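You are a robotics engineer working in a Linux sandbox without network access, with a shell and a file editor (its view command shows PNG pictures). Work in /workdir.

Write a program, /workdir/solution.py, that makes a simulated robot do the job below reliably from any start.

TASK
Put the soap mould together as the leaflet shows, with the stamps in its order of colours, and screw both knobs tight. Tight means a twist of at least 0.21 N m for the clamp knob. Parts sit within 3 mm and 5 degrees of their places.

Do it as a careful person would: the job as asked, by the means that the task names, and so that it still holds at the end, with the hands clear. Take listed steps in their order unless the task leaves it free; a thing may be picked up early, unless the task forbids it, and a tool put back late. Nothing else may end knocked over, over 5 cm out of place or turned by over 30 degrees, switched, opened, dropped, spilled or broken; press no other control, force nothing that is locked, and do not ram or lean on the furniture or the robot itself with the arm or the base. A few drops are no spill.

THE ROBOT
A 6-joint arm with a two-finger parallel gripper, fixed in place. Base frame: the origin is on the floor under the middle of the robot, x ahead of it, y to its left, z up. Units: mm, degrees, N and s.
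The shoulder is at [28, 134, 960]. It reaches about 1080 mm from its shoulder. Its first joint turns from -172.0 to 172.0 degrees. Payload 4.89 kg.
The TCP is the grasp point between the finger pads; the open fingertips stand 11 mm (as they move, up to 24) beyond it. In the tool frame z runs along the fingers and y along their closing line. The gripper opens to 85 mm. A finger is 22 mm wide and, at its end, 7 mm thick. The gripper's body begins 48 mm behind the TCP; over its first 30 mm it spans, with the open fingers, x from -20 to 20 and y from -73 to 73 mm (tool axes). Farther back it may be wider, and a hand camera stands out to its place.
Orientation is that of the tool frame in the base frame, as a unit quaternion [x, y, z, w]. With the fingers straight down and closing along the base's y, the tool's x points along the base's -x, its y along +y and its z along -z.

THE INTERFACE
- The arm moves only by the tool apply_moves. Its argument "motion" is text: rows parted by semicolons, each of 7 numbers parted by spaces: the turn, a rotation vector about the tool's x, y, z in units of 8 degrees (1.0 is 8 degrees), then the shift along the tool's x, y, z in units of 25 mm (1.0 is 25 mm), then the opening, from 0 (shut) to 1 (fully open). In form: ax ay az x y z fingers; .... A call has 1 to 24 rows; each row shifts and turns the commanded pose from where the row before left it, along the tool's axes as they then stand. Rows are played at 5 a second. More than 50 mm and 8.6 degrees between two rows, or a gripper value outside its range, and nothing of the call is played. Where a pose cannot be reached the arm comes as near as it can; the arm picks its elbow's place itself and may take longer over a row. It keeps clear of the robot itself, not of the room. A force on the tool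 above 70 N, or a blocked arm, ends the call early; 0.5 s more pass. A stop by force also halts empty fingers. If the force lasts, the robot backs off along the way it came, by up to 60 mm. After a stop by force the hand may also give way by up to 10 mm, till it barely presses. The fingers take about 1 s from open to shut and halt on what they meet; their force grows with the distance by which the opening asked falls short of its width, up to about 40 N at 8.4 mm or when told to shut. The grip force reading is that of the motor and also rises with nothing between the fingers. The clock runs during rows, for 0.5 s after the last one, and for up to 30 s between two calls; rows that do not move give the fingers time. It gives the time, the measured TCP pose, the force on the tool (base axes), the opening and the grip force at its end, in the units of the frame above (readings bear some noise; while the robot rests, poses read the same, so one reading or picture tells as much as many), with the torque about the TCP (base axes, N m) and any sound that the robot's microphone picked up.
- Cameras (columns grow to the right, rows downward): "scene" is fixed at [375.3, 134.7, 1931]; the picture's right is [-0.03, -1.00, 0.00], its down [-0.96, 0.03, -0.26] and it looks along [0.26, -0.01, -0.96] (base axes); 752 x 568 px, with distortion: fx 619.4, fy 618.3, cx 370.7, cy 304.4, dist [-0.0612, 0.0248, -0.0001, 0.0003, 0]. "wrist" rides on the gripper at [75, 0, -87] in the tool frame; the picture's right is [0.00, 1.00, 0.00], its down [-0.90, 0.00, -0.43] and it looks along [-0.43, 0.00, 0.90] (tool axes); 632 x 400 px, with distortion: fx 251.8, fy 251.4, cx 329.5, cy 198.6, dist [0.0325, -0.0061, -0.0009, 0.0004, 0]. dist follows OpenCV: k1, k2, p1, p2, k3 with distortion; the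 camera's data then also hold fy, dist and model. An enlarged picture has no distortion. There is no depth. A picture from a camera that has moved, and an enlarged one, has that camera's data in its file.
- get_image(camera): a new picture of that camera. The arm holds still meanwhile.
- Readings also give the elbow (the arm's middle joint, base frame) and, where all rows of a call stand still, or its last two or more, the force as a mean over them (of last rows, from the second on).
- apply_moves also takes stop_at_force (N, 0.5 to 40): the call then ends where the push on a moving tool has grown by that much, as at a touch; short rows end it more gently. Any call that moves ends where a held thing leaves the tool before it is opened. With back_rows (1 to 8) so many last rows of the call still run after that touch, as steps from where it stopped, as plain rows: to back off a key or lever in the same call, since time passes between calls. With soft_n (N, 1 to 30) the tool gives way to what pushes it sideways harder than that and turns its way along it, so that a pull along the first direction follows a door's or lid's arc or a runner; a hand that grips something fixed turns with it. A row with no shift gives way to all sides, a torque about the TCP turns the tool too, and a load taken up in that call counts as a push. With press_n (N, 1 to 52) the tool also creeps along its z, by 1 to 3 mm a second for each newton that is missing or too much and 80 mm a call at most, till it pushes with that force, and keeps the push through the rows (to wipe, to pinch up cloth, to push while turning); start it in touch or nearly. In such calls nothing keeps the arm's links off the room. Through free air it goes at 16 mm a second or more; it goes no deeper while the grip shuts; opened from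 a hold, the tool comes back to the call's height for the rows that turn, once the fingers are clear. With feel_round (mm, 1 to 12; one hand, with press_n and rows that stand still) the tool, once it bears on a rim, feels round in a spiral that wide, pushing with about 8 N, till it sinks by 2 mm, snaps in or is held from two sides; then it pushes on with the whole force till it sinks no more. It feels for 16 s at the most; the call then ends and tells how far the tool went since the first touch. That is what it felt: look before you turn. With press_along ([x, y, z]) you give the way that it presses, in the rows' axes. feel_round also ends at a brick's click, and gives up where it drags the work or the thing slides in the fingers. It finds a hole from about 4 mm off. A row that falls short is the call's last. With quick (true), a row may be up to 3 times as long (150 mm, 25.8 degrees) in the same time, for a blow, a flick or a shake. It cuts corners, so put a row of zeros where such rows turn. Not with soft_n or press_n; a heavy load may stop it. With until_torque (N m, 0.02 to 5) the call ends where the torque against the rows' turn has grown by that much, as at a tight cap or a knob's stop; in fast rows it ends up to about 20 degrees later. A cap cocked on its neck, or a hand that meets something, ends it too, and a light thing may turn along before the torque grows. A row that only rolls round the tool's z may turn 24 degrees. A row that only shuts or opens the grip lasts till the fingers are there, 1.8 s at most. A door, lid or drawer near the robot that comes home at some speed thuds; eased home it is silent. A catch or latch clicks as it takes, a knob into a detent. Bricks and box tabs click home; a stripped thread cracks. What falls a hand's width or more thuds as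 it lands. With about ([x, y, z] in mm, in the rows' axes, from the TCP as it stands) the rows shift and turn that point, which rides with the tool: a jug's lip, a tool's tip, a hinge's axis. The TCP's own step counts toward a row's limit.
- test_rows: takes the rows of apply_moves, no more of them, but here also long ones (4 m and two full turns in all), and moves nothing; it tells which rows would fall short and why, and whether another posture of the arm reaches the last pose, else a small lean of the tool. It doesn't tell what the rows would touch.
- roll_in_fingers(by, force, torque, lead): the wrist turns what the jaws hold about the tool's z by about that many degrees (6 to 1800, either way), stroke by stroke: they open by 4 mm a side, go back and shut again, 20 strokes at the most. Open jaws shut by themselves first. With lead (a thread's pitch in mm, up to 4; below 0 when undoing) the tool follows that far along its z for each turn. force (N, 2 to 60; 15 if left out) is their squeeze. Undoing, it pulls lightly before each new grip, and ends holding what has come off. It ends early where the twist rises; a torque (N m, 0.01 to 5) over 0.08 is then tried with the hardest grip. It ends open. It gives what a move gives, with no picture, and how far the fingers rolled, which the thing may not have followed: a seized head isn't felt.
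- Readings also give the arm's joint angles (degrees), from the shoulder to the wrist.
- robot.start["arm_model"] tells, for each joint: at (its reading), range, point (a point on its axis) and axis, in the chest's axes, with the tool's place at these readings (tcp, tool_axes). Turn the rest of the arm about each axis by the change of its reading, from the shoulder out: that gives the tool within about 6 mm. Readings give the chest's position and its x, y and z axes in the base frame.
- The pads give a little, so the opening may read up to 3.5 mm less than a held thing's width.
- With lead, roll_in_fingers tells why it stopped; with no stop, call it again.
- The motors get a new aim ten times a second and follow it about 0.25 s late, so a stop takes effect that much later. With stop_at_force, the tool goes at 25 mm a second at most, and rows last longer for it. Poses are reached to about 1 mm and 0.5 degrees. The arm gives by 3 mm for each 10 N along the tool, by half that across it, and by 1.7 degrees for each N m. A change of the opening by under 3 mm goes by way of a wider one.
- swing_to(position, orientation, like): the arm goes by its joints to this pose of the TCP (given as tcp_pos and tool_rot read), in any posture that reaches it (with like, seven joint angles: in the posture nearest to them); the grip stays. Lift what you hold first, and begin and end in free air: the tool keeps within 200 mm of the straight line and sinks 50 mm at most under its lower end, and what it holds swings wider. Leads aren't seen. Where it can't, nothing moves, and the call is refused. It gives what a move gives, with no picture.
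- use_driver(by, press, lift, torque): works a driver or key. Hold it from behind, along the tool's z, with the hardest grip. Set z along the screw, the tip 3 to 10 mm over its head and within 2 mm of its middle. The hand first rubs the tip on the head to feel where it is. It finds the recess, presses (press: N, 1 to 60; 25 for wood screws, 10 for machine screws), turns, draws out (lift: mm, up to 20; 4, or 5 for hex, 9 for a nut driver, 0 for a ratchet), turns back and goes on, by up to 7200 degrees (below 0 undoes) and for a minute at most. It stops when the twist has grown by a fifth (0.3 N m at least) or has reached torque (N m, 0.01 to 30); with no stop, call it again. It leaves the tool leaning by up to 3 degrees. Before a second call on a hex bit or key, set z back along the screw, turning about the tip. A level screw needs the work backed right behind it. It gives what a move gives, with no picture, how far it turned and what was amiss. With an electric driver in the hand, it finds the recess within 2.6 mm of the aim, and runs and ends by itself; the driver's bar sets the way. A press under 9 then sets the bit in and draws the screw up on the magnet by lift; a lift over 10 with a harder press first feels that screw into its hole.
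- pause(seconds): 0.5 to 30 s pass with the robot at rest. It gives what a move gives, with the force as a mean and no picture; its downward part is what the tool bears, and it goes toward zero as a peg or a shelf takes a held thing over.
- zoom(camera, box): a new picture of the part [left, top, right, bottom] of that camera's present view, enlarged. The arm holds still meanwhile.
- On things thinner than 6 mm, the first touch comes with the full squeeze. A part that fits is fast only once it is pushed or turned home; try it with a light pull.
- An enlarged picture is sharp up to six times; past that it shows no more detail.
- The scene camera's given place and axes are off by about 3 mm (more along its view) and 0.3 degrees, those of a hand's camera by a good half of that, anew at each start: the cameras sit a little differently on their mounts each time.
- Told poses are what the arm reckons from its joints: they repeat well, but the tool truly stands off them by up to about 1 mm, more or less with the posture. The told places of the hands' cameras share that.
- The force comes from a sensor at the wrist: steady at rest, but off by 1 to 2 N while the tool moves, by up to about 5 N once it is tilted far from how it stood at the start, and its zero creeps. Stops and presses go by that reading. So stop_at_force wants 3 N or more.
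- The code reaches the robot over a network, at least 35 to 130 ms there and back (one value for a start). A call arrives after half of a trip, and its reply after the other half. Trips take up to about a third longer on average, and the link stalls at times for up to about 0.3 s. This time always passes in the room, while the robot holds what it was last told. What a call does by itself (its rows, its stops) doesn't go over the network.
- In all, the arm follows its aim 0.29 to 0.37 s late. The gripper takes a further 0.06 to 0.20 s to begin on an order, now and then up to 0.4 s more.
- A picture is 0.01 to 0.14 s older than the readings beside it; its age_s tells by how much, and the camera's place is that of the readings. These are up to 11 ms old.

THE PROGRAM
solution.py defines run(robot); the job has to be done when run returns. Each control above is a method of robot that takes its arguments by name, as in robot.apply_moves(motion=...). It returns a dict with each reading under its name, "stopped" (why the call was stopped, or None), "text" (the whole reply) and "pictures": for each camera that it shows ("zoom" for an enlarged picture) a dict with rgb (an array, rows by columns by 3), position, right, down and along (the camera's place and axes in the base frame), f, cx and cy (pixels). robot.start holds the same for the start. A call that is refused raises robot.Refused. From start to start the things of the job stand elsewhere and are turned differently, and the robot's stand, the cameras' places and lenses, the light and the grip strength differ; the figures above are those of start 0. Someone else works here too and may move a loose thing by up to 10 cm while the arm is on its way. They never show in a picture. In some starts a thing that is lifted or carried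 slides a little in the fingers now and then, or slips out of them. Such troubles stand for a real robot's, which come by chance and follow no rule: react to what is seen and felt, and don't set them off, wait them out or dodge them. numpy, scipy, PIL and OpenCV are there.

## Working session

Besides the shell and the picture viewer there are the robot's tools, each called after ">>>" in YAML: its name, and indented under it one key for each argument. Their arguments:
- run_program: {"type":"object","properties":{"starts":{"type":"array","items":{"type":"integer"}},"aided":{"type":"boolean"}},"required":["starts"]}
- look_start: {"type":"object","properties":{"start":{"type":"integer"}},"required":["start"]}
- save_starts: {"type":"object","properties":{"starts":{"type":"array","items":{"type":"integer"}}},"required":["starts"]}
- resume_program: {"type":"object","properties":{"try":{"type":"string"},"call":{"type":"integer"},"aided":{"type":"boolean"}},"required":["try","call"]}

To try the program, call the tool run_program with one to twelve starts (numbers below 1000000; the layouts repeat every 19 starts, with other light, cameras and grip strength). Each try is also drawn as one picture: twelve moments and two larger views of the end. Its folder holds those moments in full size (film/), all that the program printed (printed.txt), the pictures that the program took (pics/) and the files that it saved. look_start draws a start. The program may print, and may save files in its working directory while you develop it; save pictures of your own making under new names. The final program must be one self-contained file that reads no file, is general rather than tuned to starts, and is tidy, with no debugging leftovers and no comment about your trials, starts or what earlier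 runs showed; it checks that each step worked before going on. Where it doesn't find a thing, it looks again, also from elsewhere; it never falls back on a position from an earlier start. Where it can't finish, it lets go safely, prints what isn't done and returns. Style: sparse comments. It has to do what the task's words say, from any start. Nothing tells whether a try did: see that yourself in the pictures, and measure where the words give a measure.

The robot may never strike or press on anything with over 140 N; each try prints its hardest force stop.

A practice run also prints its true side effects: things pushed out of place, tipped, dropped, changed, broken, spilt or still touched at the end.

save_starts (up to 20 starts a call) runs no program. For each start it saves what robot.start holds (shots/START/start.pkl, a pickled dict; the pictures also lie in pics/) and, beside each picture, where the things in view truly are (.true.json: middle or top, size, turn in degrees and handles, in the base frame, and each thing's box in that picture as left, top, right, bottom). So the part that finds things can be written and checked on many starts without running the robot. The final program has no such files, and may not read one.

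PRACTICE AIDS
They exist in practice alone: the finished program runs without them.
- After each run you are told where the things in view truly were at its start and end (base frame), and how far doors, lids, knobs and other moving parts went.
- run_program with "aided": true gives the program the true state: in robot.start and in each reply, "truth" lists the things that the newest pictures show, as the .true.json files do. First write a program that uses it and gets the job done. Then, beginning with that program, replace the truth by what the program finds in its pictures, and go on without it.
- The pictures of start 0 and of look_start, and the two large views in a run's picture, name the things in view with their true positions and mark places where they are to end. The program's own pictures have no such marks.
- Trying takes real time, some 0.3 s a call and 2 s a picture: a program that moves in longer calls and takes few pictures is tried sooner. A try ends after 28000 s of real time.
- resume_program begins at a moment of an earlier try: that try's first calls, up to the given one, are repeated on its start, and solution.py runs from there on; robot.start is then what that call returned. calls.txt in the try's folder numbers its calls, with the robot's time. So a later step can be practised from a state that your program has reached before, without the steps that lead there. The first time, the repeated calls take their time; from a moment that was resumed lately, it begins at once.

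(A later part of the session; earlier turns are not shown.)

```bash
cd /workdir; sed -n 330,530p src/h_job.py; cat dev/log.py
```

```text
    def insert(self, place, seat):
        arm, bench, shape = self.arm, self.bench, place.shape
        if shape is KNOB:
            self.skirt(seat)
        for attempt in range(3 if shape.disc else 2):
            aim, hold = shift(*np.random.uniform(-0.7, 0.7, 2) * (attempt > 0)) @ seat, bench.hold
            if not self.present(aim, place.mouth + (14 if shape.disc else 24)):
                raise Trouble("the %s does not sit in the fingers as it should" % shape.name)
            if shape.thin:  # seen edge-on, it shows that it has slid but hardly how
                self.check_slide(hold, 2.2)
            tool = aim @ inv(bench.hold)
            if bench.room(tool, Obstacles(bench.solids()), self.grip.width + 4) < -2:
                raise Trouble("the %s has slid too far in the fingers" % shape.name)
            if shape is KNOB:
                level = swing(tool[:3, 2], -Z) @ tool
                tool = shift(*(aim[:3, 3] + THREAD_START * Z - (level @ bench.hold)[:3, 3])) @ level
            if not place.tipping:
                arm.settle(raised(tool, place.mouth + 4 - THREAD_START * (shape is KNOB)))
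            wiggles = (1.0,) if shape in BOARDS else (1.8,) if shape is BAR else (1.8, 2.8)
            falls = shape in (END, LONG, SHORT)
            if (not place.tipping or self.tip_in(place, aim)) and self.push_home(raised(tool, DROP_HEIGHT * falls), wiggles):
                return self.screw(seat) if shape is KNOB else self.drop_in(seat) if falls else self.let_go()
            arm.aim = arm.T
            arm.move(raised(arm.T, 4), raised(arm.T, place.mouth + 14 - arm.T[2, 3] + tool[2, 3]), stride=10)
        raise Jam("the %s does not go in" % shape.name)

    def screw(self, seat):
        """Turns the held knob down its stud until the twist says that it is tight."""
        arm, bench = self.arm, self.bench
        knob, stopped = bench.held, None
        for _ in range(6):
            stopped = arm.read(self.robot.roll_in_fingers(by=900, force=25, torque=TIGHT, lead=THREAD_PITCH))["stopped"]
            if stopped:
                break
        knob.tight = "twist" in (stopped or "")
        self.let_go()
        knob.T = pose(seat[:3, :3], (*seat[:2, 3], knob.T[2, 3]))

    def recover(self):
        """Leaves the hand empty and clear after some trouble."""
        arm, bench = self.arm, self.bench
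        arm.aim = arm.T
        arm.still()
        if bench.held and not self.holding():
            bench.held.T = arm.T @ bench.hold
            bench.forget(bench.held)
            bench.held = None
        if bench.held:
            rise = bench.mould[2, 3] + STUD_TOP + 10 - carry(arm.T @ bench.hold, bench.held.shape.solid.skin(400))[:, 2].min()
            arm.move(raised(arm.T, np.clip(rise, 0, 70)), stride=12, stop_at_force=25)
            self.set_down(Planner(bench, bench.held, None).parking(Grip(bench.hold, self.grip.width, 7, shallow=True)))
        else:
            if self.grip and arm.opening < self.grip.width:
                arm.set_fingers(arm.width + 12)
            if bench.room(arm.T, Obstacles(bench.solids()), arm.width) < 25:
                arm.move(arm.T @ shift(z=-APPROACH), stride=14, stop_at_force=15)


# ---------------------------------------------------------------- the job

ROUNDS = 18  # tries for each place


class Job:
    def __init__(self, robot):
        self.arm = Arm(robot)
        self.bench = Bench(self.arm)
        self.scout = Scout(self.arm, Eye(robot, self.arm), self.bench)
        self.hand = Hand(robot, self.arm, self.bench, self.scout)
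        self.left, self.last = None, None

    def seated(self, part, place):
        seat = self.bench.mould @ place.T
        if part.shape.disc:
            off, tilt = np.linalg.norm(part.T[:3, 3] - seat[:3, 3]), angle(part.T[:3, 2], seat[:3, 2])
        else:
            off, tilt = min((apart(part.T @ twin, seat) for twin in part.shape.twins), key=lambda pair: pair[1])
        return off < 2.4 and tilt < 4 and (part.tight or part.shape is not KNOB)

    def choose(self, place):
        bench = self.bench
        if any(part.shape is place.shape for part in bench.gone) and bench.missing(place.shape):
            self.scout.search([part for part in bench.gone if part.shape is place.shape][-1].T[:3, 3])
        elif bench.missing(place.shape):
            self.scout.search()
        loose = [part for part in bench.parts if part.shape is place.shape and not part.fitted]
        if not loose:
            bench.gone = [part for part in bench.gone if part.shape is not place.shape]
            raise Trouble("no %s is to be seen" % place.shape.name)

        def rank(part):
            distance = np.linalg.norm(bench.local(part.T[:3, 3]) - place.T[:3, 3])
            return distance > 20, part.failures, part is not self.last, upward(part.T) != 2, distance

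        return min(loose, key=rank)

    def make_room(self, planner):
        """Puts aside the loose part that lies nearest to the planner's part or to where that has to go."""
        bench, part = self.bench, planner.part
        poses = [part.T, bench.mould @ planner.place.T]
        if part.shape in BOARDS and upward(part.T) == 1:
            poses.append(planner.overhanging(OVERHANG_SPOTS[0]))
        points = np.vstack([carry(T, part.shape.solid.skin(10)) for T in poses])
        others = [other for other in bench.parts if other is not part and not other.fitted]
        for other in sorted(others, key=lambda other: other.solid.distance(points).min()):
            if other.solid.distance(points).min() < ELBOW_ROOM:
                self.scout.inspect(other)
                move = Planner(bench, other, None, points).next_move()
                if move:
                    self.hand.pick(other, move)
                    return self.hand.set_down(move.end)

    def advance(self, place):
        """One grip toward filling the place. True once a part is seen to sit there."""
        scout, hand = self.scout, self.hand
        part = self.last = self.choose(place)
        part.failures += 1
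        self.arm.opening = place.shape.size[1] + 14
        scout.inspect(part)
        if not self.seated(part, place):
            planner = Planner(self.bench, part, place)
            move = planner.next_move()
            drag = (not move or len(part.missed) > 1) and planner.drag()
            if drag:
                part.missed.clear()
                hand.drag(part, *drag)
                return False
            if not move:
                part.missed.clear()
                if part.failures > 1:
                    self.make_room(planner)
                raise Trouble("there is no room to grip a %s" % place.shape.name)
            part.missed.append(move.start @ inv(move.grip.hold))
            hand.pick(part, move)
            part.missed.clear()
            if not move.final:
                hand.set_down(move.end)
                part.failures -= 1
                return False
            hand.insert(place, move.end)
            part.T, sureness = scout.sighting(part).fit(part.T, (1.2, 1.2, 1.2, 1.5, 1.5, 1.5))
            if sureness < 0.7 or not self.seated(part, place):
                return False
        part.T, part.fitted = self.bench.mould @ place.T, True
        return True

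    def square_sides(self, inward):
        """A side that leans a little in its groove keeps the other parts out."""
        for part in self.bench.parts:
            if part.shape is SIDE and part.fitted:
                seat = part.T
                self.hand.true_up(part, inward)
                part.T = seat

    def fill(self, place):
        troubles, mended, squared = 0, 0, place.shape is not BAR or self.bench.fitted(BAR)
        for _ in range(ROUNDS):
            try:
                if mended < troubles:
                    self.hand.recover()
                    if troubles % 3 == 0 or not squared:
                        self.scout.check_mould()
                mended = troubles
                if not squared:
                    squared = True
                    self.square_sides(place.shape is BAR)
                if self.advance(place):
                    return
            except Trouble as trouble:
                print("%s; trying again" % trouble)
                troubles += 1
                squared &= not isinstance(trouble, Jam)
        raise Trouble("the %s could not be fitted" % place.shape.name)

    def assemble(self):
        self.scout.first_look()
        self.left = places(self.scout.order)
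        while self.left:
            self.fill(self.left[0])
            self.left.pop(0)

    def stand_clear(self):
        if self.bench.held:
            self.hand.recover()
        self.arm.opening = FULL_OPEN if self.bench.room(self.arm.T, Obstacles(self.bench.solids()), FULL_OPEN) > 5 else self.arm.opening
        self.bench.go(downward((450, 230, 1090), 180))


def run(robot):
    job = Job(robot)
    for stage in (job.assemble, job.stand_clear):
        try:
            stage()
        except (Trouble, robot.Refused) as trouble:
            print("Stopped: %s." % trouble)
    if job.left == []:
        print("The mould is together and both knobs are tight.")
    else:
        print("Not done: %s." % ("all parts" if job.left is None else ", ".join(place.shape.name for place in job.left)))
import pickle, os, time as _t, traceback
np.set_printoptions(precision=1, suppress=True, linewidth=200)
_S = {'n': 0, 'calls': 0}
def _log(*a):
    with open('log.txt', 'a') as f: print('%4d %6.1f' % (_S['calls'], _S['job'].arm.reply['clock']), *a, file=f)
def _p6(T):
    L = inv(_S['job'].bench.frame) @ T
    return np.r_[L[:3, 3], Rotation.from_matrix(L[:3, :3]).as_euler('xyz', degrees=True)]
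def _keep(tag, sg, T0, T):
    _S['n'] += 1; eye = _S['job'].scout.eye
    d = dict(tag=tag, shape=sg.shape.name, T0=T0, T=T, white=sg.white, error=eye.error, bias=eye.bias, solids=[(s.T, s.half, s.disc) for s in sg.solids],
             views=[dict(rgb=cv2.imencode('.jpg', v.rgb, [1, 97, cv2.IMWRITE_JPEG_SAMPLING_FACTOR, cv2.IMWRITE_JPEG_SAMPLING_FACTOR_444])[1], told=v.told, f=v.f, centre=v.centre, opening=v.opening) for v in sg.views])
    with open('sights.pkl', 'ab') as f: pickle.dump(d, f)
    return _S['n'] - 1
def _wrap(cls, name, after):
    old = getattr(cls, name)
    def new(self, *a, **k):
        r = old(self, *a, **k); after(self, r, *a, **k); return r
    setattr(cls, name, new)
import sys as _sys
def _fit_after(sg, r, T, *a, **k):
    who = _sys._getframe(2).f_code.co_name
    if who in ('pick', 'measure_hold', 'advance', 'check_place'): _log('  %s#%d' % (who, _keep(who, sg, T, r[0])), gap(T, r[0]), '%.2f' % r[1])
def _rec_after(sg, r, T, *a):
    who = _sys._getframe(2).f_code.co_name
    if who == 'inspect': _log('  inspect#%d' % _keep(who, sg, T, r[0]), sg.shape.name, _p6(r[0]), gap(T, r[0])[:3], '%.2f' % r[1])
    elif _S['job'].left: _log('  stock#%d' % _keep(who, sg, T, r[0]), sg.shape.name, _p6(r[0]), '%.2f' % r[1])
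_wrap(Sighting, 'fit', _fit_after); _wrap(Sighting, 'recognise', _rec_after)
def _held_after(sg, r, hold):
    tool = sg.views[0].tool; D = r[0] @ inv(hold); d = np.r_[r[0][:3, 3] - hold[:3, 3], gap(np.eye(4), D)[3:]]
    _log('  hold#%d' % _keep('hold', sg, tool @ hold, tool @ r[0]), d, '%.2f' % r[1], 'w', _S['job'].arm.width, 'SLID' * bool(np.abs(d).max() > 1.8))
_wrap(Sighting, 'held', _held_after)
def _move_after(pl, m):
    if m is None: return _log('  plan none')
    _log('  plan', 'final' if m.final else 'stage', 'c%.1f' % m.cost, 'play', m.grip.play, 'tool', _p6(m.start @ inv(m.grip.hold)), '->', _p6(m.end @ inv(m.grip.hold)))
_wrap(Planner, 'next_move', _move_after)
_wrap(Hand, 'tip_in', lambda h, r, *a: _log('  tip', r, 'F', h.arm.force, 'M', np.round(h.arm.reply['moment'], 2).tolist()))
_wrap(Hand, 'push_home', lambda h, r, tool, *a: _log('  push', r, (h.arm.T - tool)[:3, 3], 'F', h.arm.force, 'w', h.arm.width))
_wrap(Hand, 'drop_in', lambda h, r, seat: _log('  drop', np.array([p.T[2, 3] - seat[2, 3] for p in h.bench.parts if apart(p.T, seat)[0] < 15 and max(apart(p.T, seat)[1:]) < 1])))
def _cal_after(s, r, v): _log('cal', s.bench.mould[:3, 3], np.round(gap(s.bench.frame, s.bench.mould)[3:], 2).tolist(), round(bearing(s.bench.mould[:3, 0]), 2), np.round(gap(np.eye(4), s.eye.error), 2).tolist())
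_wrap(Scout, 'calibrate', _cal_after)
_wrap(Scout, 'check_mould', lambda s, r: _log('mould', s.bench.mould[:3, 3], round(bearing(s.bench.mould[:3, 0]), 2)))
def _state():
    job = _S['job']; b = job.bench; e = job.scout.eye
    d = dict(mould=b.mould, leaflet=(b.leaflet.T, b.leaflet.half), parts=[(p.shape.name, p.T, p.fitted, p.tight) for p in b.parts], eye=(e.lens, e.size, e.error, e.bias, e.biases),
             white=job.scout.white, order=job.scout.order, done=20 - len(job.left), opening=job.arm.opening, aim=job.arm.aim, origin=job.arm.origin)
    pickle.dump(d, open('state%02d.pkl' % d['done'], 'wb'))
_fill = Job.fill
def _fill2(job, place):
    _state(); _log('PLACE', 20 - len(job.left), place.shape.name); _fill(job, place)
Job.fill = _fill2
_init = Trouble.__init__
def _tr(self, *a): _init(self, *a); _log('TROUBLE', *a)
Trouble.__init__ = _tr
class _Robot:
    def __init__(s, r): s.r = r; s.start = r.start; s.Refused = r.Refused
    def __getattr__(s, name):
        def call(**k):
            r = getattr(s.r, name)(**k); _S['calls'] += 1
            odd = {q: v for q, v in r.items() if v and ('sound' in q or 'hear' in q or q == 'stopped' or 'reach' in q)}
            f = np.linalg.norm(r.get('contact_force', [0]))
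            if odd or f > 15: _log('    ', name, odd, 'F', r.get('contact_force'), 'w', r.get('gripper_width'), r.get('gripper_force'), 'z', r.get('tcp_pos', [0, 0, 0])[2], *([r['text'].replace('\n', ' ')[-150:]] if name == 'roll_in_fingers' and odd else []))
            return r
        return call
_jinit = Job.__init__
def _ji(job, robot):
    if RESUME:
        d = pickle.load(open(RESUME, 'rb')); robot.start = dict(robot.start); robot.start['pictures'] = {'wrist': d['eye'][0]}
        robot.start['arm_model'] = {'point': [d['origin'] - robot.start['chest position']]}
    _jinit(job, robot); _S['job'] = job
    if RESUME:
        SH = {s.name: s for s in KIT}; b = job.bench; e = job.scout.eye
        b.leaflet = Solid(*d['leaflet']); b.set_mould(d['mould']); e.lens, e.size, e.error, e.bias, e.biases = d['eye']
        for n, T, fitted, tight in d['parts']: p = Part(SH[n], T); p.fitted, p.tight = fitted, tight; b.parts.append(p)
        job.scout.white, job.scout.order, job.arm.opening, job.arm.aim = d['white'], d['order'], d['opening'], d['aim']
        Scout.first_look = lambda s: None
        globals()['places'] = lambda order, old=places: [old(order)[i] for i in (ONLY or range(d['done'], 20))]
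    elif ONLY: globals()['places'] = lambda order, old=places: [old(order)[i] for i in ONLY]
Job.__init__ = _ji
_wrap(Hand, 'shut', lambda h, r, part, grip, tool: _log('  shut', part.shape.name, gap(tool, h.arm.T), 'F', h.arm.force, 'M', np.round(h.arm.reply['moment'], 2).tolist()) if part.fitted or tool[2, 2] > -0.9 else None)
RESUME = ONLY = None
_run = run
def run(robot):
    try: _run(_Robot(robot))
    except Exception: traceback.print_exc(limit=-4); _log(traceback.format_exc())
```

```bash
cd /workdir; ls runs | tail -8; cat dev/lg.sh; cat dev/sg.py; W=190 dev/lg.sh 035_start221 2>/dev/null | head -120
```

```text
034_start201
034_start205
034_start207
034_start214
035_start221
035_start222
035_start223
035_start225
#!/bin/bash
# usage: lg.sh RUN [from-pattern] [to-pattern]
sed -n "/${2:-.}/,${3:+/$3/}${3:-$}p" /dev/null 2>/dev/null
f=$(ls -d /workdir/runs/$1* | head -1)/log.txt
awk -v a="${2:-.}" -v b="${3:-NEVERMATCH}" '$0~a{p=1} p&&$0~b{exit} p' $f | sed 's/{.stopped.: "stopped in row \([0-9]*\): the force on the tool changed[^}]*}/row\1/; s/  */ /g' | cut -c1-${W:-190}
from ld import *
SH={s.name:s for s in KIT}
def sights(run):
    out=[]
    with open(glob.glob('/workdir/runs/%s*/sights.pkl'%run)[0],'rb') as f:
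        while True:
            try: out.append(pickle.load(f))
            except EOFError: return out
def sighting(d):
    eye=FakeEye(d.get('bias')); eye.error=d['error']
    return Sighting(SH[d['shape']],[mkview(v,eye) for v in d['views']],[Solid(*s) for s in d['solids']],d['white'])
def show(run,ns,name='s',cols=2,k=1,marks=True):
    S=sights(run); ims=[]
    for n in ns:
        d=S[n]; sg=sighting(d)
        for v in sg.views:
            im=draw(v,[(sg.shape,d['T'])] if marks else [],sg.solids,k); cv2.putText(im,'#%d %s'%(n,d['tag']),(5,15),0,.5,(255,0,0)); ims.append(im)
    vw.sheet(ims,name,cols)
if __name__=='__main__':
    show(sys.argv[1],[int(a) for a in sys.argv[2].split(',')],cols=int(sys.argv[3]) if len(sys.argv)>3 else 2,marks=len(sys.argv)<5)
 24 18.6 cal [664.9 175.2 765.9] [-0.06, 0.06, 0.0] -0.17 [1.28, 0.29, -0.81, 0.02, -0.06, 0.21]
 57 38.5 cal [664.9 175.1 766.1] [-0.04, 0.04, 0.0] -0.01 [0.76, 0.23, -1.05, -0.01, 0.05, 0.08]
 61 73.2 inspect#0 pink stamp [-144. -228.1 -11.8 -0. -0.1 0. ] [ 0.1 0.2 -0.6] 0.94
 61 73.2 FLIP pink stamp 6.748732305572779
 63 79.1 pick#1 [ 0.4 -0.1 0.1 0. 0.1 0. ] 0.89
 71 91.2 shut pink stamp [-0.1 -0.2 -0.3 0. -0.3 0.1] F [-1. -1.1 0.4] M [0.14, -0.15, -0.05]
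 73 93.2 hold#2 [0.5 0.1 0.1 0. 0.4 0. ] 0.84 w 33.7 
 76 101.0 hold#3 [-0.1 0. 0.1 -0. -0.2 -0. ] 0.73 w 33.7 
 84 114.6 inspect#4 pink stamp [-199.7 530.6 -9.9 -0.1 -88.9 -135. ] [-0.5 0.1 -1.3] 0.91
 84 114.6 FLIP pink stamp 7.1267350213880984
 86 117.7 pick#5 [-0. 0.1 0.4 0. -0. -0. ] 0.54
 86 117.7 TROUBLE a pink stamp is not where it was
 86 117.7 FLIPFAIL a pink stamp is not where it was
 88 121.0 PLACE 16 pink stamp
 92 126.7 inspect#6 pink stamp [-199.8 530.8 -9.9 -0.1 -89.8 -134.7] [ 0. -0.2 0. ] 0.92
 92 126.7 plan stage c14.6 play 14 tool [-214.5 516. -1.2 -180. 45.2 -134.8] -> [-220.8 380. 7.8 180. 45. -180. ]
 94 133.4 pick#7 [ 0.2 0.1 0.5 -0. -0. 0. ] 0.48
 94 133.4 TROUBLE a pink stamp is not where it was
 100 142.3 inspect#8 pink stamp [-199.7 530.8 -9.9 -0.3 -88.9 -134.9] [-0. 0. 0.1] 0.91
 100 142.3 plan stage c14.7 play 14 tool [-214.6 516. -1.6 -180. 46.1 -135.2] -> [-220.8 380. 7.8 180. 45. -180. ]
 102 150.3 pick#9 [ 0.1 0.1 0.3 0. -0. -0. ] 0.54
 102 150.3 TROUBLE a pink stamp is not where it was
 108 159.3 inspect#10 pink stamp [-199.6 530.7 -10.5 -0. -89.8 -135.3] [-0.6 0.2 0. ] 0.93
 108 159.3 plan none
 108 159.3 TROUBLE there is no room to grip a pink stamp
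 117 168.5 mould [664.9 175.1 766.1] -0.01
 121 178.5 inspect#11 pink stamp [-199.6 530.7 -9.8 -0.1 -89.8 -135.1] [ 0.7 0. -0.1] 0.90
 121 178.5 plan stage c14.6 play 14 tool [-214.4 516. -1.1 -180. 45.2 -135.2] -> [-220.8 380. 7.8 180. 45. -180. ]
 123 185.6 pick#12 [ 0.2 -0.1 0.3 0. -0. -0. ] 0.46
 123 185.6 TROUBLE a pink stamp is not where it was
 129 194.5 inspect#13 pink stamp [-199.9 530.5 -9.6 0. -88.8 -135.2] [ 0.2 -0.1 -0.4] 0.89
 129 194.5 plan stage c14.7 play 14 tool [-214.8 515.7 -1.3 -180. 46.2 -135.1] -> [-220.8 380. 7.8 180. 45. -180. ]
 131 202.6 pick#14 [-0.2 0.2 0.5 0. -0. 0. ] 0.54
 131 202.6 TROUBLE a pink stamp is not where it was
 137 211.5 inspect#15 pink stamp [-199.7 530.6 -9.6 -0. -89.8 -135.2] [-0.1 0.1 0.2] 0.90
 137 211.5 plan none
 137 211.5 TROUBLE there is no room to grip a pink stamp
 146 220.8 mould [664.9 175.1 766.1] -0.01
 150 230.7 inspect#16 pink stamp [-200.7 529.4 -9.7 -179.8 -89. -135.2] [-0.1 0.1 -1.5] 0.90
 150 230.7 plan stage c7.1 play 14 tool [-215.5 514.6 -1.3 -180. 46. -135. ] -> [-206.2 386.2 8.8 180. -45. -45. ]
 152 235.5 pick#17 [ 0.1 0.2 -0.4 0. 0. 0. ] 0.75
 160 247.5 shut pink stamp [ 0.2 0.8 -0. -0. 0.1 -0.3] F [ 1.4 -0.8 -1.1] M [0.13, 0.1, 0.19]
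 162 249.3 hold#18 [-0.1 0.3 0.1 0. -0.5 0. ] 0.84 w 33.7 
 165 256.6 hold#19 [-0.2 -0.3 -0.4 -0. 0.8 -0. ] 0.84 w 33.7 
 167 258.6 apply_moves row8 F [0.3, 1.2, 0.2] w 33.7 27.3 z 775.9
 169 263.6 TROUBLE the pink stamp could not be fitted
 169 263.6 FAILED pink stamp the pink stamp could not be fitted
 175 274.5 inspect#20 yellow stamp [ 83.3 -520.1 -20.7 -0.1 -0.1 0. ] [ 0.2 0.6 -0.2] 0.94
 175 274.5 FLIP yellow stamp 7.08082079543415
 177 280.0 pick#21 [ 0.2 -0. 0.1 0. -0.1 0. ] 0.88
 185 292.1 shut yellow stamp [ 0.2 -0.1 0.4 0.2 0.1 -0. ] F [ 0.9 -0.1 -0.7] M [-0.01, 0.04, -0.01]
 187 294.1 hold#22 [-0.3 -0. 0. -0.1 -0.8 0.1] 0.86 w 34.0 
 189 300.3 hold#23 [-0. 0. 0.1 -0. 0.1 0. ] 0.88 w 34.0 
 194 307.1 apply_moves row8 F [-2.2, 0.6, 2.0] w 34.0 27.6 z 764.6
 200 320.3 inspect#24 yellow stamp [ 40.5 -552. -9.5 0. 89.9 -135.7] [-0.8 -2.5 -1.3] 0.94
 200 320.3 FLIP yellow stamp 6.478122038012674
 202 326.3 pick#25 [ 0.1 0. -0.1 -0. 0. -0. ] 0.87
 210 338.2 shut yellow stamp [ 0.2 0. 0.2 0.3 -0.2 0.3] F [-2.3 0.3 1.4] M [0.12, -0.33, 0.23]
 212 339.9 hold#26 [ 0.1 0. 0.1 -0. 0.7 0. ] 0.89 w 33.7 
 215 347.9 hold#27 [ 0. 0. 0.1 -0. -0.9 0. ] 0.87 w 33.7 
 222 359.8 PLACE 17 yellow stamp
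 237 366.7 stock#28 yellow stamp [-219.8 -506.7 -0.2 -6.1 -1.9 0.2] 0.65
 237 366.7 stock#29 yellow stamp [ 40.8 -550. -21.2 -0.1 -0.2 0. ] 0.94
 237 366.7 stock#30 yellow stamp [-218.9 -505.6 14.5 2. 2.6 0.1] 0.42
 237 366.7 stock#31 yellow stamp [ 38.6 -549.6 -8.1 -0.7 -19.4 0.2] 0.70
 241 373.3 inspect#32 yellow stamp [ 40.7 -549.9 -20.6 -0. 0. 0. ] [-0.1 0.1 0.5] 0.94
 241 373.3 plan final c2.1 play 14 tool [ 39.1 -548.2 1.2 -180. 14. 135. ] -> [ 34.7 30. 27.8 -180. 14. -180. ]
 243 377.0 pick#33 [-0.1 0.1 0.1 -0. -0. 0. ] 0.90
 253 390.9 hold#34 [-0.4 -0. -0. -0.1 -0.5 0. ] 0.89 w 33.7 
 253 390.9 RECOVERED yellow stamp up 1.0
 255 395.4 hold#35 [-0.1 -0. 0.1 -0.1 0.3 0. ] 0.85 w 33.7 
 257 397.3 apply_moves row8 F [0.4, 0.0, 0.3] w 33.7 27.3 z 766.4
 263 406.3 inspect#36 yellow stamp [ 39.2 -549.6 -20.7 -0.1 -0.1 -0.2] [-0.5 0.1 0.1] 0.93
 269 411.1 inspect#37 clamp bar [ 0.2 -349.9 -7.3 -0.1 -0.1 -0. ] [ 0.3 0.4 -0.1] 0.98
 269 411.1 FLIP clamp bar inf
 269 411.1 PLACE 18 clamp bar
 284 419.5 stock#38 clamp bar [ 0.2 -350. -7.1 0. 0. 180. ] 0.98
 284 419.5 stock#39 clamp bar [ 9.3 -350. -7.2 -0. -0.1 -180. ] 0.67
 284 419.5 stock#40 clamp bar [ -1.4 -360.7 -3.1 91.9 -1.1 -0.3] 0.55
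 284 419.5 stock#41 clamp bar [ -2.8 -356.3 11.7 4.1 -0.6 -0.3] 0.35
 290 430.7 inspect#42 clamp bar [ 0.3 -349.9 -7.5 0.1 0. -180. ] [-0.1 -0.2 -0.5] 0.98
 290 430.7 plan final c0.1 play 14 tool [ 0.3 -349.8 15.9 -179.9 0. -180. ] -> [ 0. 139. 65.6 -180. -0. -180. ]
 293 433.2 pick#43 [-0. 0.1 0.3 -0. 0.2 -0. ] 0.94
 301 442.3 hold#44 [ 0. -0. -0.2 -0. 0.1 0. ] 0.94 w 36.0 
 301 442.3 RECOVERED clamp bar up 1.0
 304 446.5 hold#45 [ 0.4 -0.1 -0.1 0. -0.1 0. ] 0.94 w 36.0 
 309 453.7 apply_moves row7 F [-0.8, 0.1, 1.1] w 36.0 28.0 z 782.5
 315 463.4 inspect#46 clamp bar [-138.6 -309.6 -7.4 -0.1 -0.1 44.8] [ 0.2 0.1 -0.5] 0.98
 319 468.3 inspect#47 knob [-208.7 -207. -7.9 0.1 0.1 -9.6] [0.2 0.5 0.8] 0.79
 319 468.3 FLIP knob 7.624583610050516
 322 477.3 pick#48 [-0.1 -0.5 0. -0.1 -0. 0. ] 0.43
 322 477.3 TROUBLE a knob is not where it was
 322 477.3 FLIPFAIL a knob is not where it was
 324 480.6 PLACE 19 knob
 328 487.3 inspect#49 knob [-208.7 -207. -8.4 -0. 0. 19.1] [ 0.1 0. -0.5] 0.72
 328 487.3 plan final c0.1 play 14 tool [-208.7 -207. 9.2 -180. 0. 109.1] -> [ 0.1 139.1 78.5 -180. -0. -180. ]
 330 491.0 pick#50 [ 0.1 -0.1 0. -0. 0. 0. ] 0.76
 340 505.3 hold#51 [-0.2 -0. -0.2 -0. -0.1 0. ] 0.75 w 31.7 
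 340 505.3 RECOVERED knob up 1.0
 342 512.5 hold#52 [-0. 0. 0. 0. -0.3 0. ] 0.78 w 31.7 
 344 515.2 apply_moves row8 F [0.0, 0.3, 1.0] w 31.7 27.6 z 765.6
 350 526.4 inspect#53 knob [-199.8 530.1 -17.5 0. 0.1 16.1] [-0.2 -0.2 -0.3] 0.93
```

```bash
cd /workdir; ./py dev/sg.py 035_start221 4,5,17,25,48 4; W=150 dev/lg.sh 035_start223 | head -90
```

```text
 24 18.8 cal [814.6 224.9 764.4] [-0.08, 0.16, 0.0] 0.22 [-1.18, 0.98, 0.03, 0.08, 0.04, -0.14]
 57 39.0 cal [814.8 224.9 765. ] [-0.03, 0.08, 0.0] -0.06 [-0.76, 1.05, -0.55, 0.04, -0.07, 0.18]
 61 74.4 inspect#0 pink stamp [ 110.2 -202.5 -11.1 -0.1 0. 0.1] [0.2 0.5 0.2] 0.94
 61 74.4 FLIP pink stamp 6.9906384572324605
 64 83.7 pick#1 [ 0.4 0.1 -0.1 0. 0. 0. ] 0.89
 71 94.3 shut pink stamp [-0.6 0.5 0.7 -0.1 -0.3 0.1] F [-1. 0.3 0.1] M [-0.03, -0.05, -0.1]
 73 96.3 hold#2 [ 0.4 0.1 0.3 0. -0.1 0. ] 0.82 w 34.0 
 75 102.7 hold#3 [-0.1 0. 0.1 0. -0.2 0. ] 0.78 w 34.0 
 77 104.7 apply_moves row8 F [1.3, -1.5, 2.3] w 34.0 28.0 z 765.0
 83 116.7 inspect#4 pink stamp [-200.5 -578.9 -8.8 180. -89.5 134.6] [0.3 0.5 1.3] 0.90
 83 116.7 FLIP pink stamp inf
 83 116.7 PLACE 16 pink stamp
 98 124.4 stock#5 pink stamp [-132.9 -304.2 12.9 4. -2.8 -0. ] 0.47
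 98 124.4 stock#6 pink stamp [-197.1 -581.7 -14.3 4.3 -4. -0.1] 0.53
 98 124.4 stock#7 pink stamp [-144.3 -318.6 45.6 3.1 -0.4 0. ] 0.15
 98 124.4 stock#8 pink stamp [-199.1 -583. -0.7 -7.4 -0.4 0.1] 0.38
 102 130.8 inspect#9 pink stamp [-193.3 -587. -20.9 0. 0. 0. ] [ 3.4 -5.8 -6.5] 0.41
 102 130.8 TROUBLE a pink stamp is not where it was
 118 138.4 stock#10 pink stamp [-142.7 -318.4 45.2 3.4 -4.5 -0.1] 0.12
 118 138.4 stock#11 pink stamp [-197.1 -580.9 0.5 -0.3 -4.3 0.1] 0.32
 118 138.4 stock#12 pink stamp [-202.3 -578.7 14.2 -2. -2. 0.1] 0.18
 118 138.4 stock#13 pink stamp [-136.2 -313.9 15.1 -4.7 -3.8 0.2] 0.31
 148 157.4 stock#14 pink stamp [-195.8 -581.2 0. 1.2 1.6 0.1] 0.25
 148 157.4 stock#15 pink stamp [-203.8 -568.1 14.7 -0.7 0.9 0.1] 0.22
 148 157.4 stock#16 pink stamp [-127.6 -274.5 15.7 4. -1.8 -0. ] 0.36
 148 157.4 stock#17 pink stamp [-193.5 -564.2 45. 3.4 1.8 0.1] 0.18
 148 157.4 TROUBLE no pink stamp is to be seen
 179 181.7 stock#18 pink stamp [-199.5 -588.4 -21.1 2. -2.1 0. ] 0.58
 179 181.7 stock#19 pink stamp [-125. -292.5 14.7 3.5 -0.2 0. ] 0.33
 179 181.7 stock#20 pink stamp [-196.3 -579.7 0. 0.5 -0.1 0.1] 0.16
 179 181.7 stock#21 pink stamp [-193.6 -573. 15.3 -1.3 0.1 0.1] 0.18
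 183 193.8 inspect#22 pink stamp [-198. -589.4 -20.9 -0. -0. 0.1] [ 1.5 -1. 0.2] 0.32
 183 193.8 TROUBLE a pink stamp is not where it was
 193 204.8 mould [814.8 224.9 765. ] -0.06
 208 213.3 stock#23 pink stamp [-144.4 -319.6 44.2 -0.4 0.1 0.1] 0.21
 208 213.3 stock#24 pink stamp [-195.3 -584.6 -21. 0. 0. 0.1] 0.57
 208 213.3 stock#25 pink stamp [-196.3 -583.6 -0.9 0.6 0.2 0.1] 0.27
 208 213.3 stock#26 pink stamp [-202. -578.5 14.2 0.2 -5.3 -0. ] 0.20
 212 221.0 inspect#27 pink stamp [-192.5 -588.1 -18.9 -1.5 1.9 0. ] [ 2.7 -3.5 2. ] 0.40
 212 221.0 TROUBLE a pink stamp is not where it was
 228 228.2 stock#28 pink stamp [-143.8 -318.2 45. 5.5 0.6 0. ] 0.17
 228 228.2 stock#29 pink stamp [-196.3 -583.5 -1.7 1.1 -2.7 0. ] 0.35
 228 228.2 stock#30 pink stamp [-209.6 -572.7 14.8 -1.1 2.1 0. ] -0.01
 228 228.2 stock#31 pink stamp [-217. -571.8 44.7 0.9 -0.3 0.1] -0.01
 258 247.4 stock#32 pink stamp [-199.1 -578. 0.4 -1.1 2.3 0. ] 0.29
 258 247.4 stock#33 pink stamp [-196.4 -572.6 14.8 -1.6 -1.8 0.1] 0.25
 258 247.4 stock#34 pink stamp [-205.9 -551.6 44.8 -0.1 -0.1 0.1] 0.15
 258 247.4 stock#35 pink stamp [-129.4 -272.8 14.6 2.6 1. 0.1] 0.28
 258 247.4 TROUBLE no pink stamp is to be seen
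 289 270.1 stock#36 pink stamp [-124.6 -294.2 12.7 8.4 0.9 0.2] 0.34
 289 270.1 stock#37 pink stamp [-126.3 -273.9 15.9 2.5 4.1 0.2] 0.39
 289 270.1 stock#38 pink stamp [-205.4 -580.4 -21. -0. 0. 0.1] 0.41
 289 270.1 stock#39 pink stamp [-124.3 -303.6 44.4 0.2 2.4 0.1] 0.06
 289 270.1 TROUBLE no pink stamp is to be seen
 298 283.0 mould [814.8 224.9 765. ] -0.06
 328 300.5 stock#40 pink stamp [-195.7 -588.7 -21. 0. -0. 0.1] 0.51
 328 300.5 stock#41 pink stamp [-203.2 -574.9 0.1 -0.9 -0.2 0.1] 0.14
 328 300.5 stock#42 pink stamp [-195.8 -575.9 15.2 -0.1 0.3 0.1] 0.22
 328 300.5 stock#43 pink stamp [-127.9 -274.4 16. 3.2 -3.4 -0. ] 0.31
 332 310.9 inspect#44 pink stamp [-192. -588.2 -22.7 -3.1 -1. 0.1] [ 3.7 0.5 -1.7] 0.36
 332 310.9 TROUBLE a pink stamp is not where it was
 332 310.9 TROUBLE the pink stamp could not be fitted
 332 310.9 FAILED pink stamp the pink stamp could not be fitted
 338 319.1 inspect#45 yellow stamp [-249.3 -373. -13.5 1.4 -22.8 0. ] [0.6 0.3 0.7] 0.91
 338 319.1 FLIP yellow stamp 6.287139506217912
 340 323.2 pick#46 [-0.4 -0. -0.1 -0. 0. -0. ] 0.89
 350 337.1 hold#47 [-0.2 0.1 0.1 0. -0.4 0. ] 0.84 w 34.0 
 352 341.5 hold#48 [-0.2 0. 0.1 0. -0.4 0. ] 0.77 w 34.0 
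 357 348.1 apply_moves row8 F [0.8, -0.9, 1.2] w 34.0 27.7 z 773.8
 363 359.0 inspect#49 yellow stamp [-198.9 -367. 0.3 -179.9 -89.7 -1.9] [ 0.3 2.6 -0.6] 0.90
 363 359.0 FLIP yellow stamp 6.809975022788896
 365 363.1 pick#50 [-0.3 0.3 0.6 0. 0. -0. ] 0.52
 365 363.1 TROUBLE a yellow stamp is not where it was
 365 363.1 FLIPFAIL a yellow stamp is not where it was
 367 366.5 PLACE 17 yellow stamp
 371 371.4 inspect#51 yellow stamp [-199. -367.2 0. -179.9 -89.7 -2. ] [-0.2 0.2 -0.1] 0.90
 371 371.4 plan stage c6.1 play 14 tool [-177.2 -368. 6.8 180. -53.3 178.1] -> [-204.8 -365.2 9.8 -180. 37. 135.1]
 373 377.1 pick#52 [-0. 0.3 -0.4 0. 0.1 0. ] 0.87
 381 389.2 shut yellow stamp [ 0.3 -0.3 0.2 -0.2 0. -0.2] F [-0.6 -0.9 -1.3] M [0.03, 0.1, -0.02]
 383 391.0 hold#53 [-0.9 0. 1.8 0.2 -1.1 -0.1] 0.87 w 33.5 SLID
 385 397.0 hold#54 [ 0.1 0.2 -0.1 0.2 -0.1 -0.2] 0.89 w 33.5 
 390 403.8 apply_moves row7 F [1.0, -1.0, 0.6] w 33.5 28.0 z 777.6
 396 414.0 inspect#55 yellow stamp [-200.8 -367.4 -10. -0.1 -0.1 -44.5] [-2.2 0.4 -0.1] 0.92
 396 414.0 plan final c0.0 play 14 tool [-200.8 -367.3 9.9 -179.9 0.1 150.5] -> [ 37. 30. 25.8 -180. -0.1 -165. ]
 398 416.6 pick#56 [ 0. 0.2 -0. 0. -0.1 0. ] 0.89
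 408 431.2 hold#57 [0. 0.1 0.3 0.1 0.4 0. ] 0.89 w 33.5 
 408 431.2 RECOVERED yellow stamp up 1.0
 410 433.9 hold#58 [-0.1 0. 0.1 0.1 -0.1 -0. ] 0.87 w 33.5 
 415 440.6 apply_moves row7 F [0.4, 0.0, 0.2] w 33.5 27.7 z 775.6
 421 449.5 inspect#59 yellow stamp [-200.2 -369.8 -9.2 -0.2 0.2 0.3] [-0.6 0.4 0.8] 0.91
```

View /workdir/v/s.png

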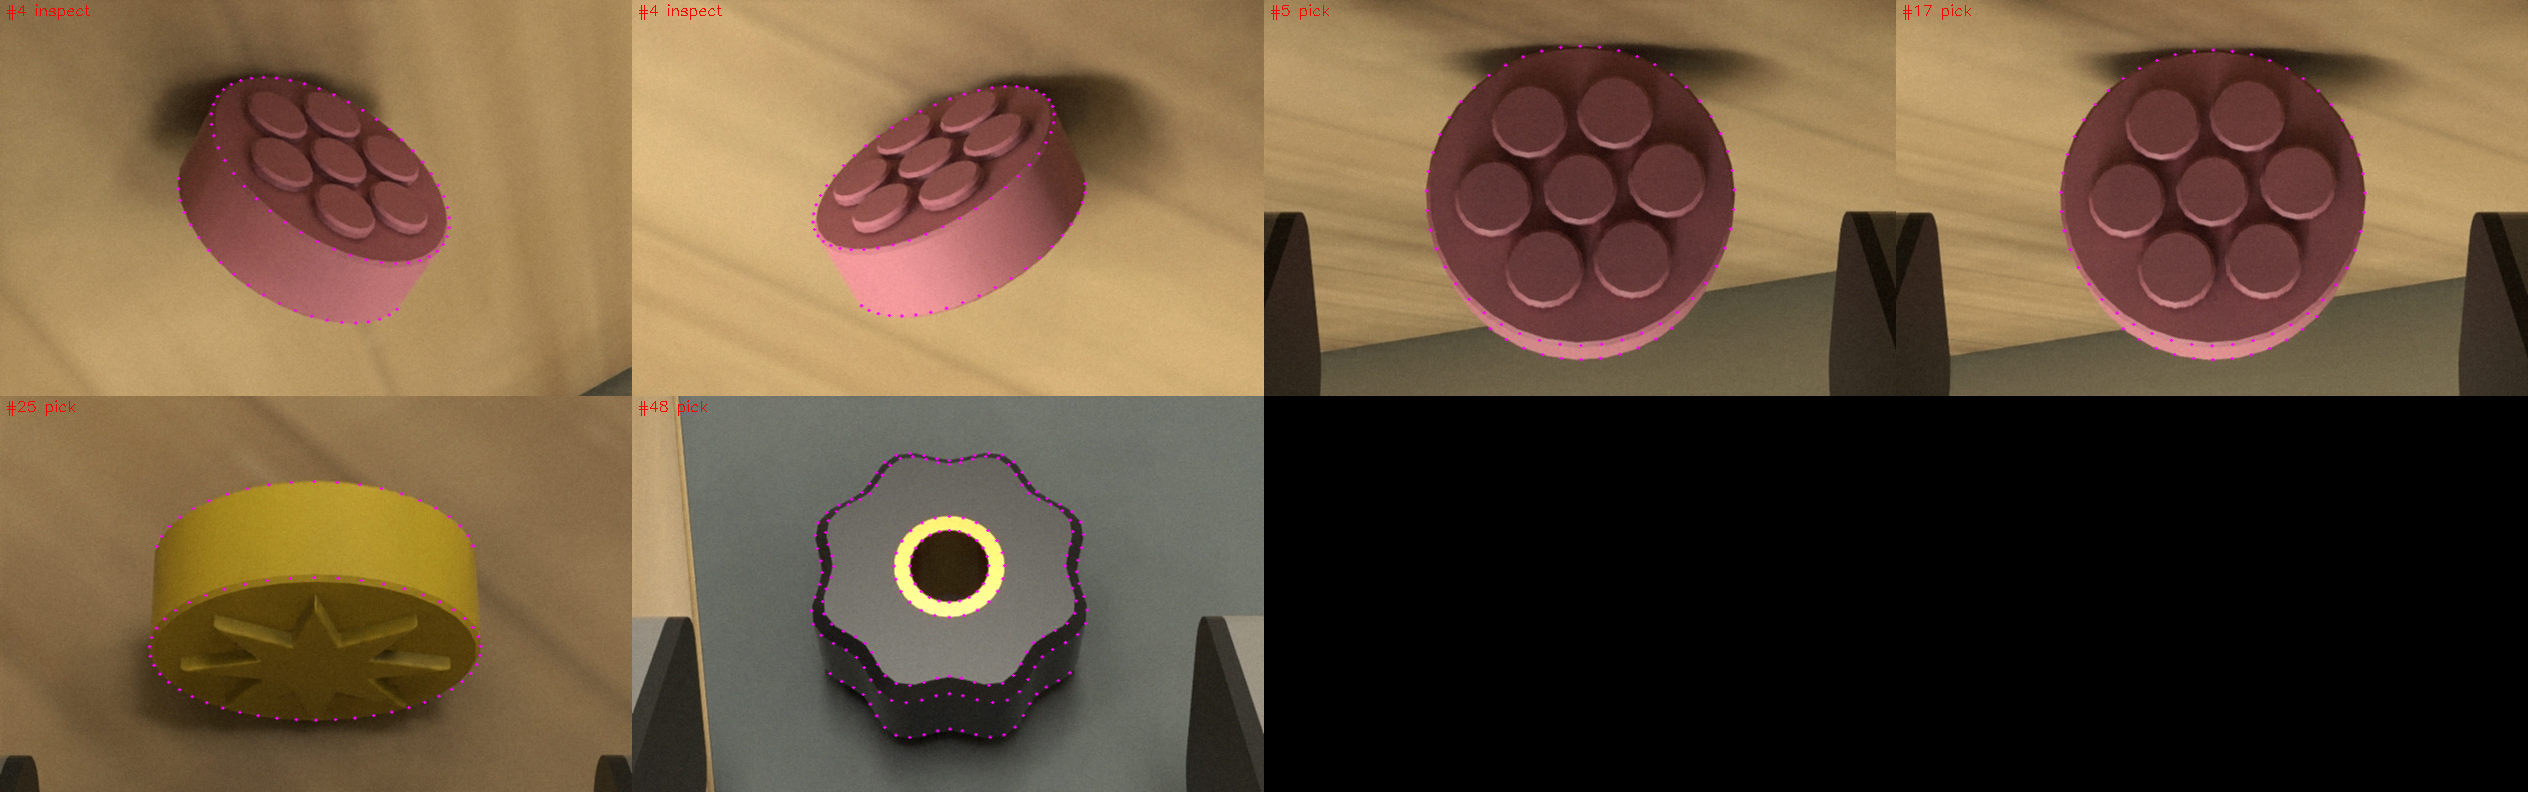

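```bash
cd /workdir; ./py dev/sg.py 035_start221 32,24 4; cp v/s.png v/s1.png; W=130 dev/lg.sh 035_start225 | grep -v stock | head -70
```

```text
 24 16.9 cal [664.7 274.7 766. ] [-0.02, 0.07, 0.0] 0.07 [1.59, -1.57, 2.64, -0.04, 0.17, -0.03]
 57 34.8 cal [664.8 274.8 766.9] [0.03, -0.05, 0.0] -0.04 [1.42, -1.78, 1.88, -0.15, 0.2, 0.09]
 91 91.1 inspect#0 pink stamp [ -25. -284. -11.1 -0. 0. 0. ] [ 0.1 -0.3 0.1] 0.94
 91 91.1 FLIP pink stamp 6.948652688752202
 93 99.8 pick#1 [-0.8 0.9 -0.2 -0. -0. -0. ] 0.88
 101 111.3 shut pink stamp [ 0.2 -0.3 0.2 0.1 -0.2 -0.1] F [-0.5 1.8 -2.2] M [-0.43, -0.32, -0.2]
 103 113.2 hold#2 [-1.2 -0. 2.2 -0. -0.6 0. ] 0.86 w 33.5 SLID
 106 120.8 hold#3 [-0. 0.1 0.1 -0.1 0. 0.1] 0.84 w 33.5 
 116 139.6 inspect#4 pink stamp [ 67.6 -549. -9.6 0. 89.9 -133.5] [-0.1 2.2 -0.9] 0.91
 116 139.6 FLIP pink stamp 6.509437453677899
 118 144.3 pick#5 [-0. -0.3 0.5 0. -0. 0. ] 0.86
 126 155.9 shut pink stamp [-0.5 0.2 -0.3 -0.1 -0.2 0.3] F [-1.9 -2.6 3.8] M [0.62, -0.3, -0.11]
 128 157.6 hold#6 [ 0.6 0.2 0.3 0. -0.1 -0. ] 0.89 w 33.5 
 131 165.4 hold#7 [ 0.1 0. 0.2 -0.1 -0.4 0.1] 0.87 w 33.5 
 138 177.1 PLACE 16 pink stamp
 157 190.2 inspect#12 pink stamp [ 69.4 -549.4 -20.5 -0. 0. 0. ] [-0.1 -0.1 0.7] 0.94
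 157 190.2 plan final c2.2 play 14 tool [ 67.8 -547.7 1.3 -180. 14. 135. ] -> [ 34.7 90.6 27.9 180. 14. 165. ]
 159 194.0 pick#13 [-0.1 0.1 0. 0. -0. 0. ] 0.90
 169 207.6 hold#14 [-0.3 0.2 0. 0.1 -0.2 -0. ] 0.89 w 33.5 
 169 207.6 RECOVERED pink stamp up 1.0
 171 213.1 hold#15 [-0.2 0. 0.2 0. -0.1 -0. ] 0.88 w 33.5 
 173 215.1 apply_moves row8 F [-0.2, -0.8, 1.4] w 33.5 43.9 z 768.4
 180 229.2 inspect#16 pink stamp [ 70.2 -549.5 -20.3 -0. -0. -134.9] [-0.1 -0.5 0.1] 0.93
 184 233.6 inspect#17 yellow stamp [ 35.2 -277. -11. -0.1 -0. 0. ] [ 0.3 -0.2 0. ] 0.94
 184 233.6 FLIP yellow stamp 6.879184742643539
 186 241.0 pick#18 [ 0. 0. -0. 0. 0. 0.] 0.89
 191 248.1 shut yellow stamp [ 0.5 -0.2 -0.1 0. -0.1 0. ] F [-0.5 -2.2 4.6] M [0.21, -0.42, -0.25]
 193 250.0 hold#19 [ 0.2 0.2 0.3 0. -0.2 0. ] 0.84 w 33.5 
 195 255.2 hold#20 [-0.2 0. 0.2 -0. -0.6 -0. ] 0.82 w 33.5 
 206 272.1 inspect#21 yellow stamp [ -49. -584.8 -10. -164.5 -87.5 166.2] [-0.3 -4.2 -0.1] 0.89
 206 272.1 FLIP yellow stamp inf
 206 272.1 PLACE 17 yellow stamp
 225 285.7 inspect#26 yellow stamp [ -40. -585.2 -20.4 -4.3 8.5 -0.4] [2.6 1.3 0.6] 0.60
 225 285.7 TROUBLE a yellow stamp is not where it was
 272 311.1 TROUBLE no yellow stamp is to be seen
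 307 342.8 inspect#38 yellow stamp [ -39.7 -584.9 -19.8 -5.6 8.5 -0.4] [2.4 4.7 1.1] 0.59
 307 342.8 TROUBLE a yellow stamp is not where it was
 316 350.6 mould [664.8 274.8 766.9] -0.04
 335 365.1 inspect#43 yellow stamp [ -39.9 -585. -20.1 -5.1 9. -0.4] [0.7 1.8 0.9] 0.62
 335 365.1 TROUBLE a yellow stamp is not where it was
 382 391.0 TROUBLE no yellow stamp is to be seen
 417 422.1 inspect#55 yellow stamp [-257. -251.6 -8.7 0.1 -0. 0.1] [-3.3 -7.1 -1.1] 0.63
 417 422.1 TROUBLE a yellow stamp is not where it was
 426 428.6 mould [664.8 274.8 766.9] -0.04
 475 462.6 inspect#64 yellow stamp [ -39.2 -585.1 -21.1 -0. 0. 0. ] [ 2.7 3.1 -0.1] 0.56
 475 462.6 TROUBLE a yellow stamp is not where it was
 475 462.6 TROUBLE the yellow stamp could not be fitted
 475 462.6 FAILED yellow stamp the yellow stamp could not be fitted
 482 468.0 inspect#65 clamp bar [ 0.2 -349.8 -7.6 0. -0.2 -0. ] [ 0.4 -0.1 -0.6] 0.98
 482 468.0 FLIP clamp bar inf
 482 468.0 PLACE 18 clamp bar
 503 487.5 inspect#74 clamp bar [ 0.2 -350. -7.6 0. -0.1 0. ] [ 0.3 -0.3 -0.8] 0.98
 503 487.5 plan final c0.1 play 14 tool [ 0.2 -350. 15.9 180. 0.1 -180. ] -> [ -0.1 139. 65.7 180. 0. 180. ]
 506 489.6 pick#75 [ 0.2 0. -0. -0. 0. -0. ] 0.94
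 517 502.9 hold#76 [ 0.4 0.1 0. -0.1 -0. -0.4] 0.94 w 36.0 
 517 502.9 RECOVERED clamp bar up 1.0
 520 507.0 hold#77 [-0. -0. -0. -0.1 0.1 0.1] 0.92 w 36.0 
 522 509.3 apply_moves row7 F [0.2, -0.3, 1.2] w 36.0 42.4 z 774.5
 529 518.8 inspect#78 clamp bar [ 189.6 -459.3 -16.5 0.2 -0.1 45.2] [ 0.3 0.1 -0.2] 0.97
 533 524.6 inspect#79 knob [-271.6 -357.1 -17.5 0. -0. 1.8] [-0.3 -0.4 0.4] 0.97
 533 524.6 FLIP knob 10.657595165516991
 536 533.5 pick#80 [ 0.4 -0.5 -0. -0.1 0.1 -0.1] 0.36
 536 533.5 TROUBLE a knob is not where it was
 536 533.5 FLIPFAIL a knob is not where it was
 538 536.6 PLACE 19 knob
 542 543.5 inspect#81 knob [-271.9 -357.4 -17. 0. 0.1 1.7] [-0.3 -0.3 0.5] 0.97
 542 543.5 plan final c0.1 play 14 tool [-271.8 -357.4 0.6 180. -0.1 -178.3] -> [ -0.1 139. 78.6 -180. 0.1 -135. ]
 544 547.0 pick#82 [-0.1 0.1 -0.1 0. 0. -0. ] 0.93
 551 555.9 hold#83 [ 0.1 0.2 0.3 -0.1 0.2 -0.1] 0.94 w 29.6 
 551 555.9 RECOVERED knob up 1.0
```

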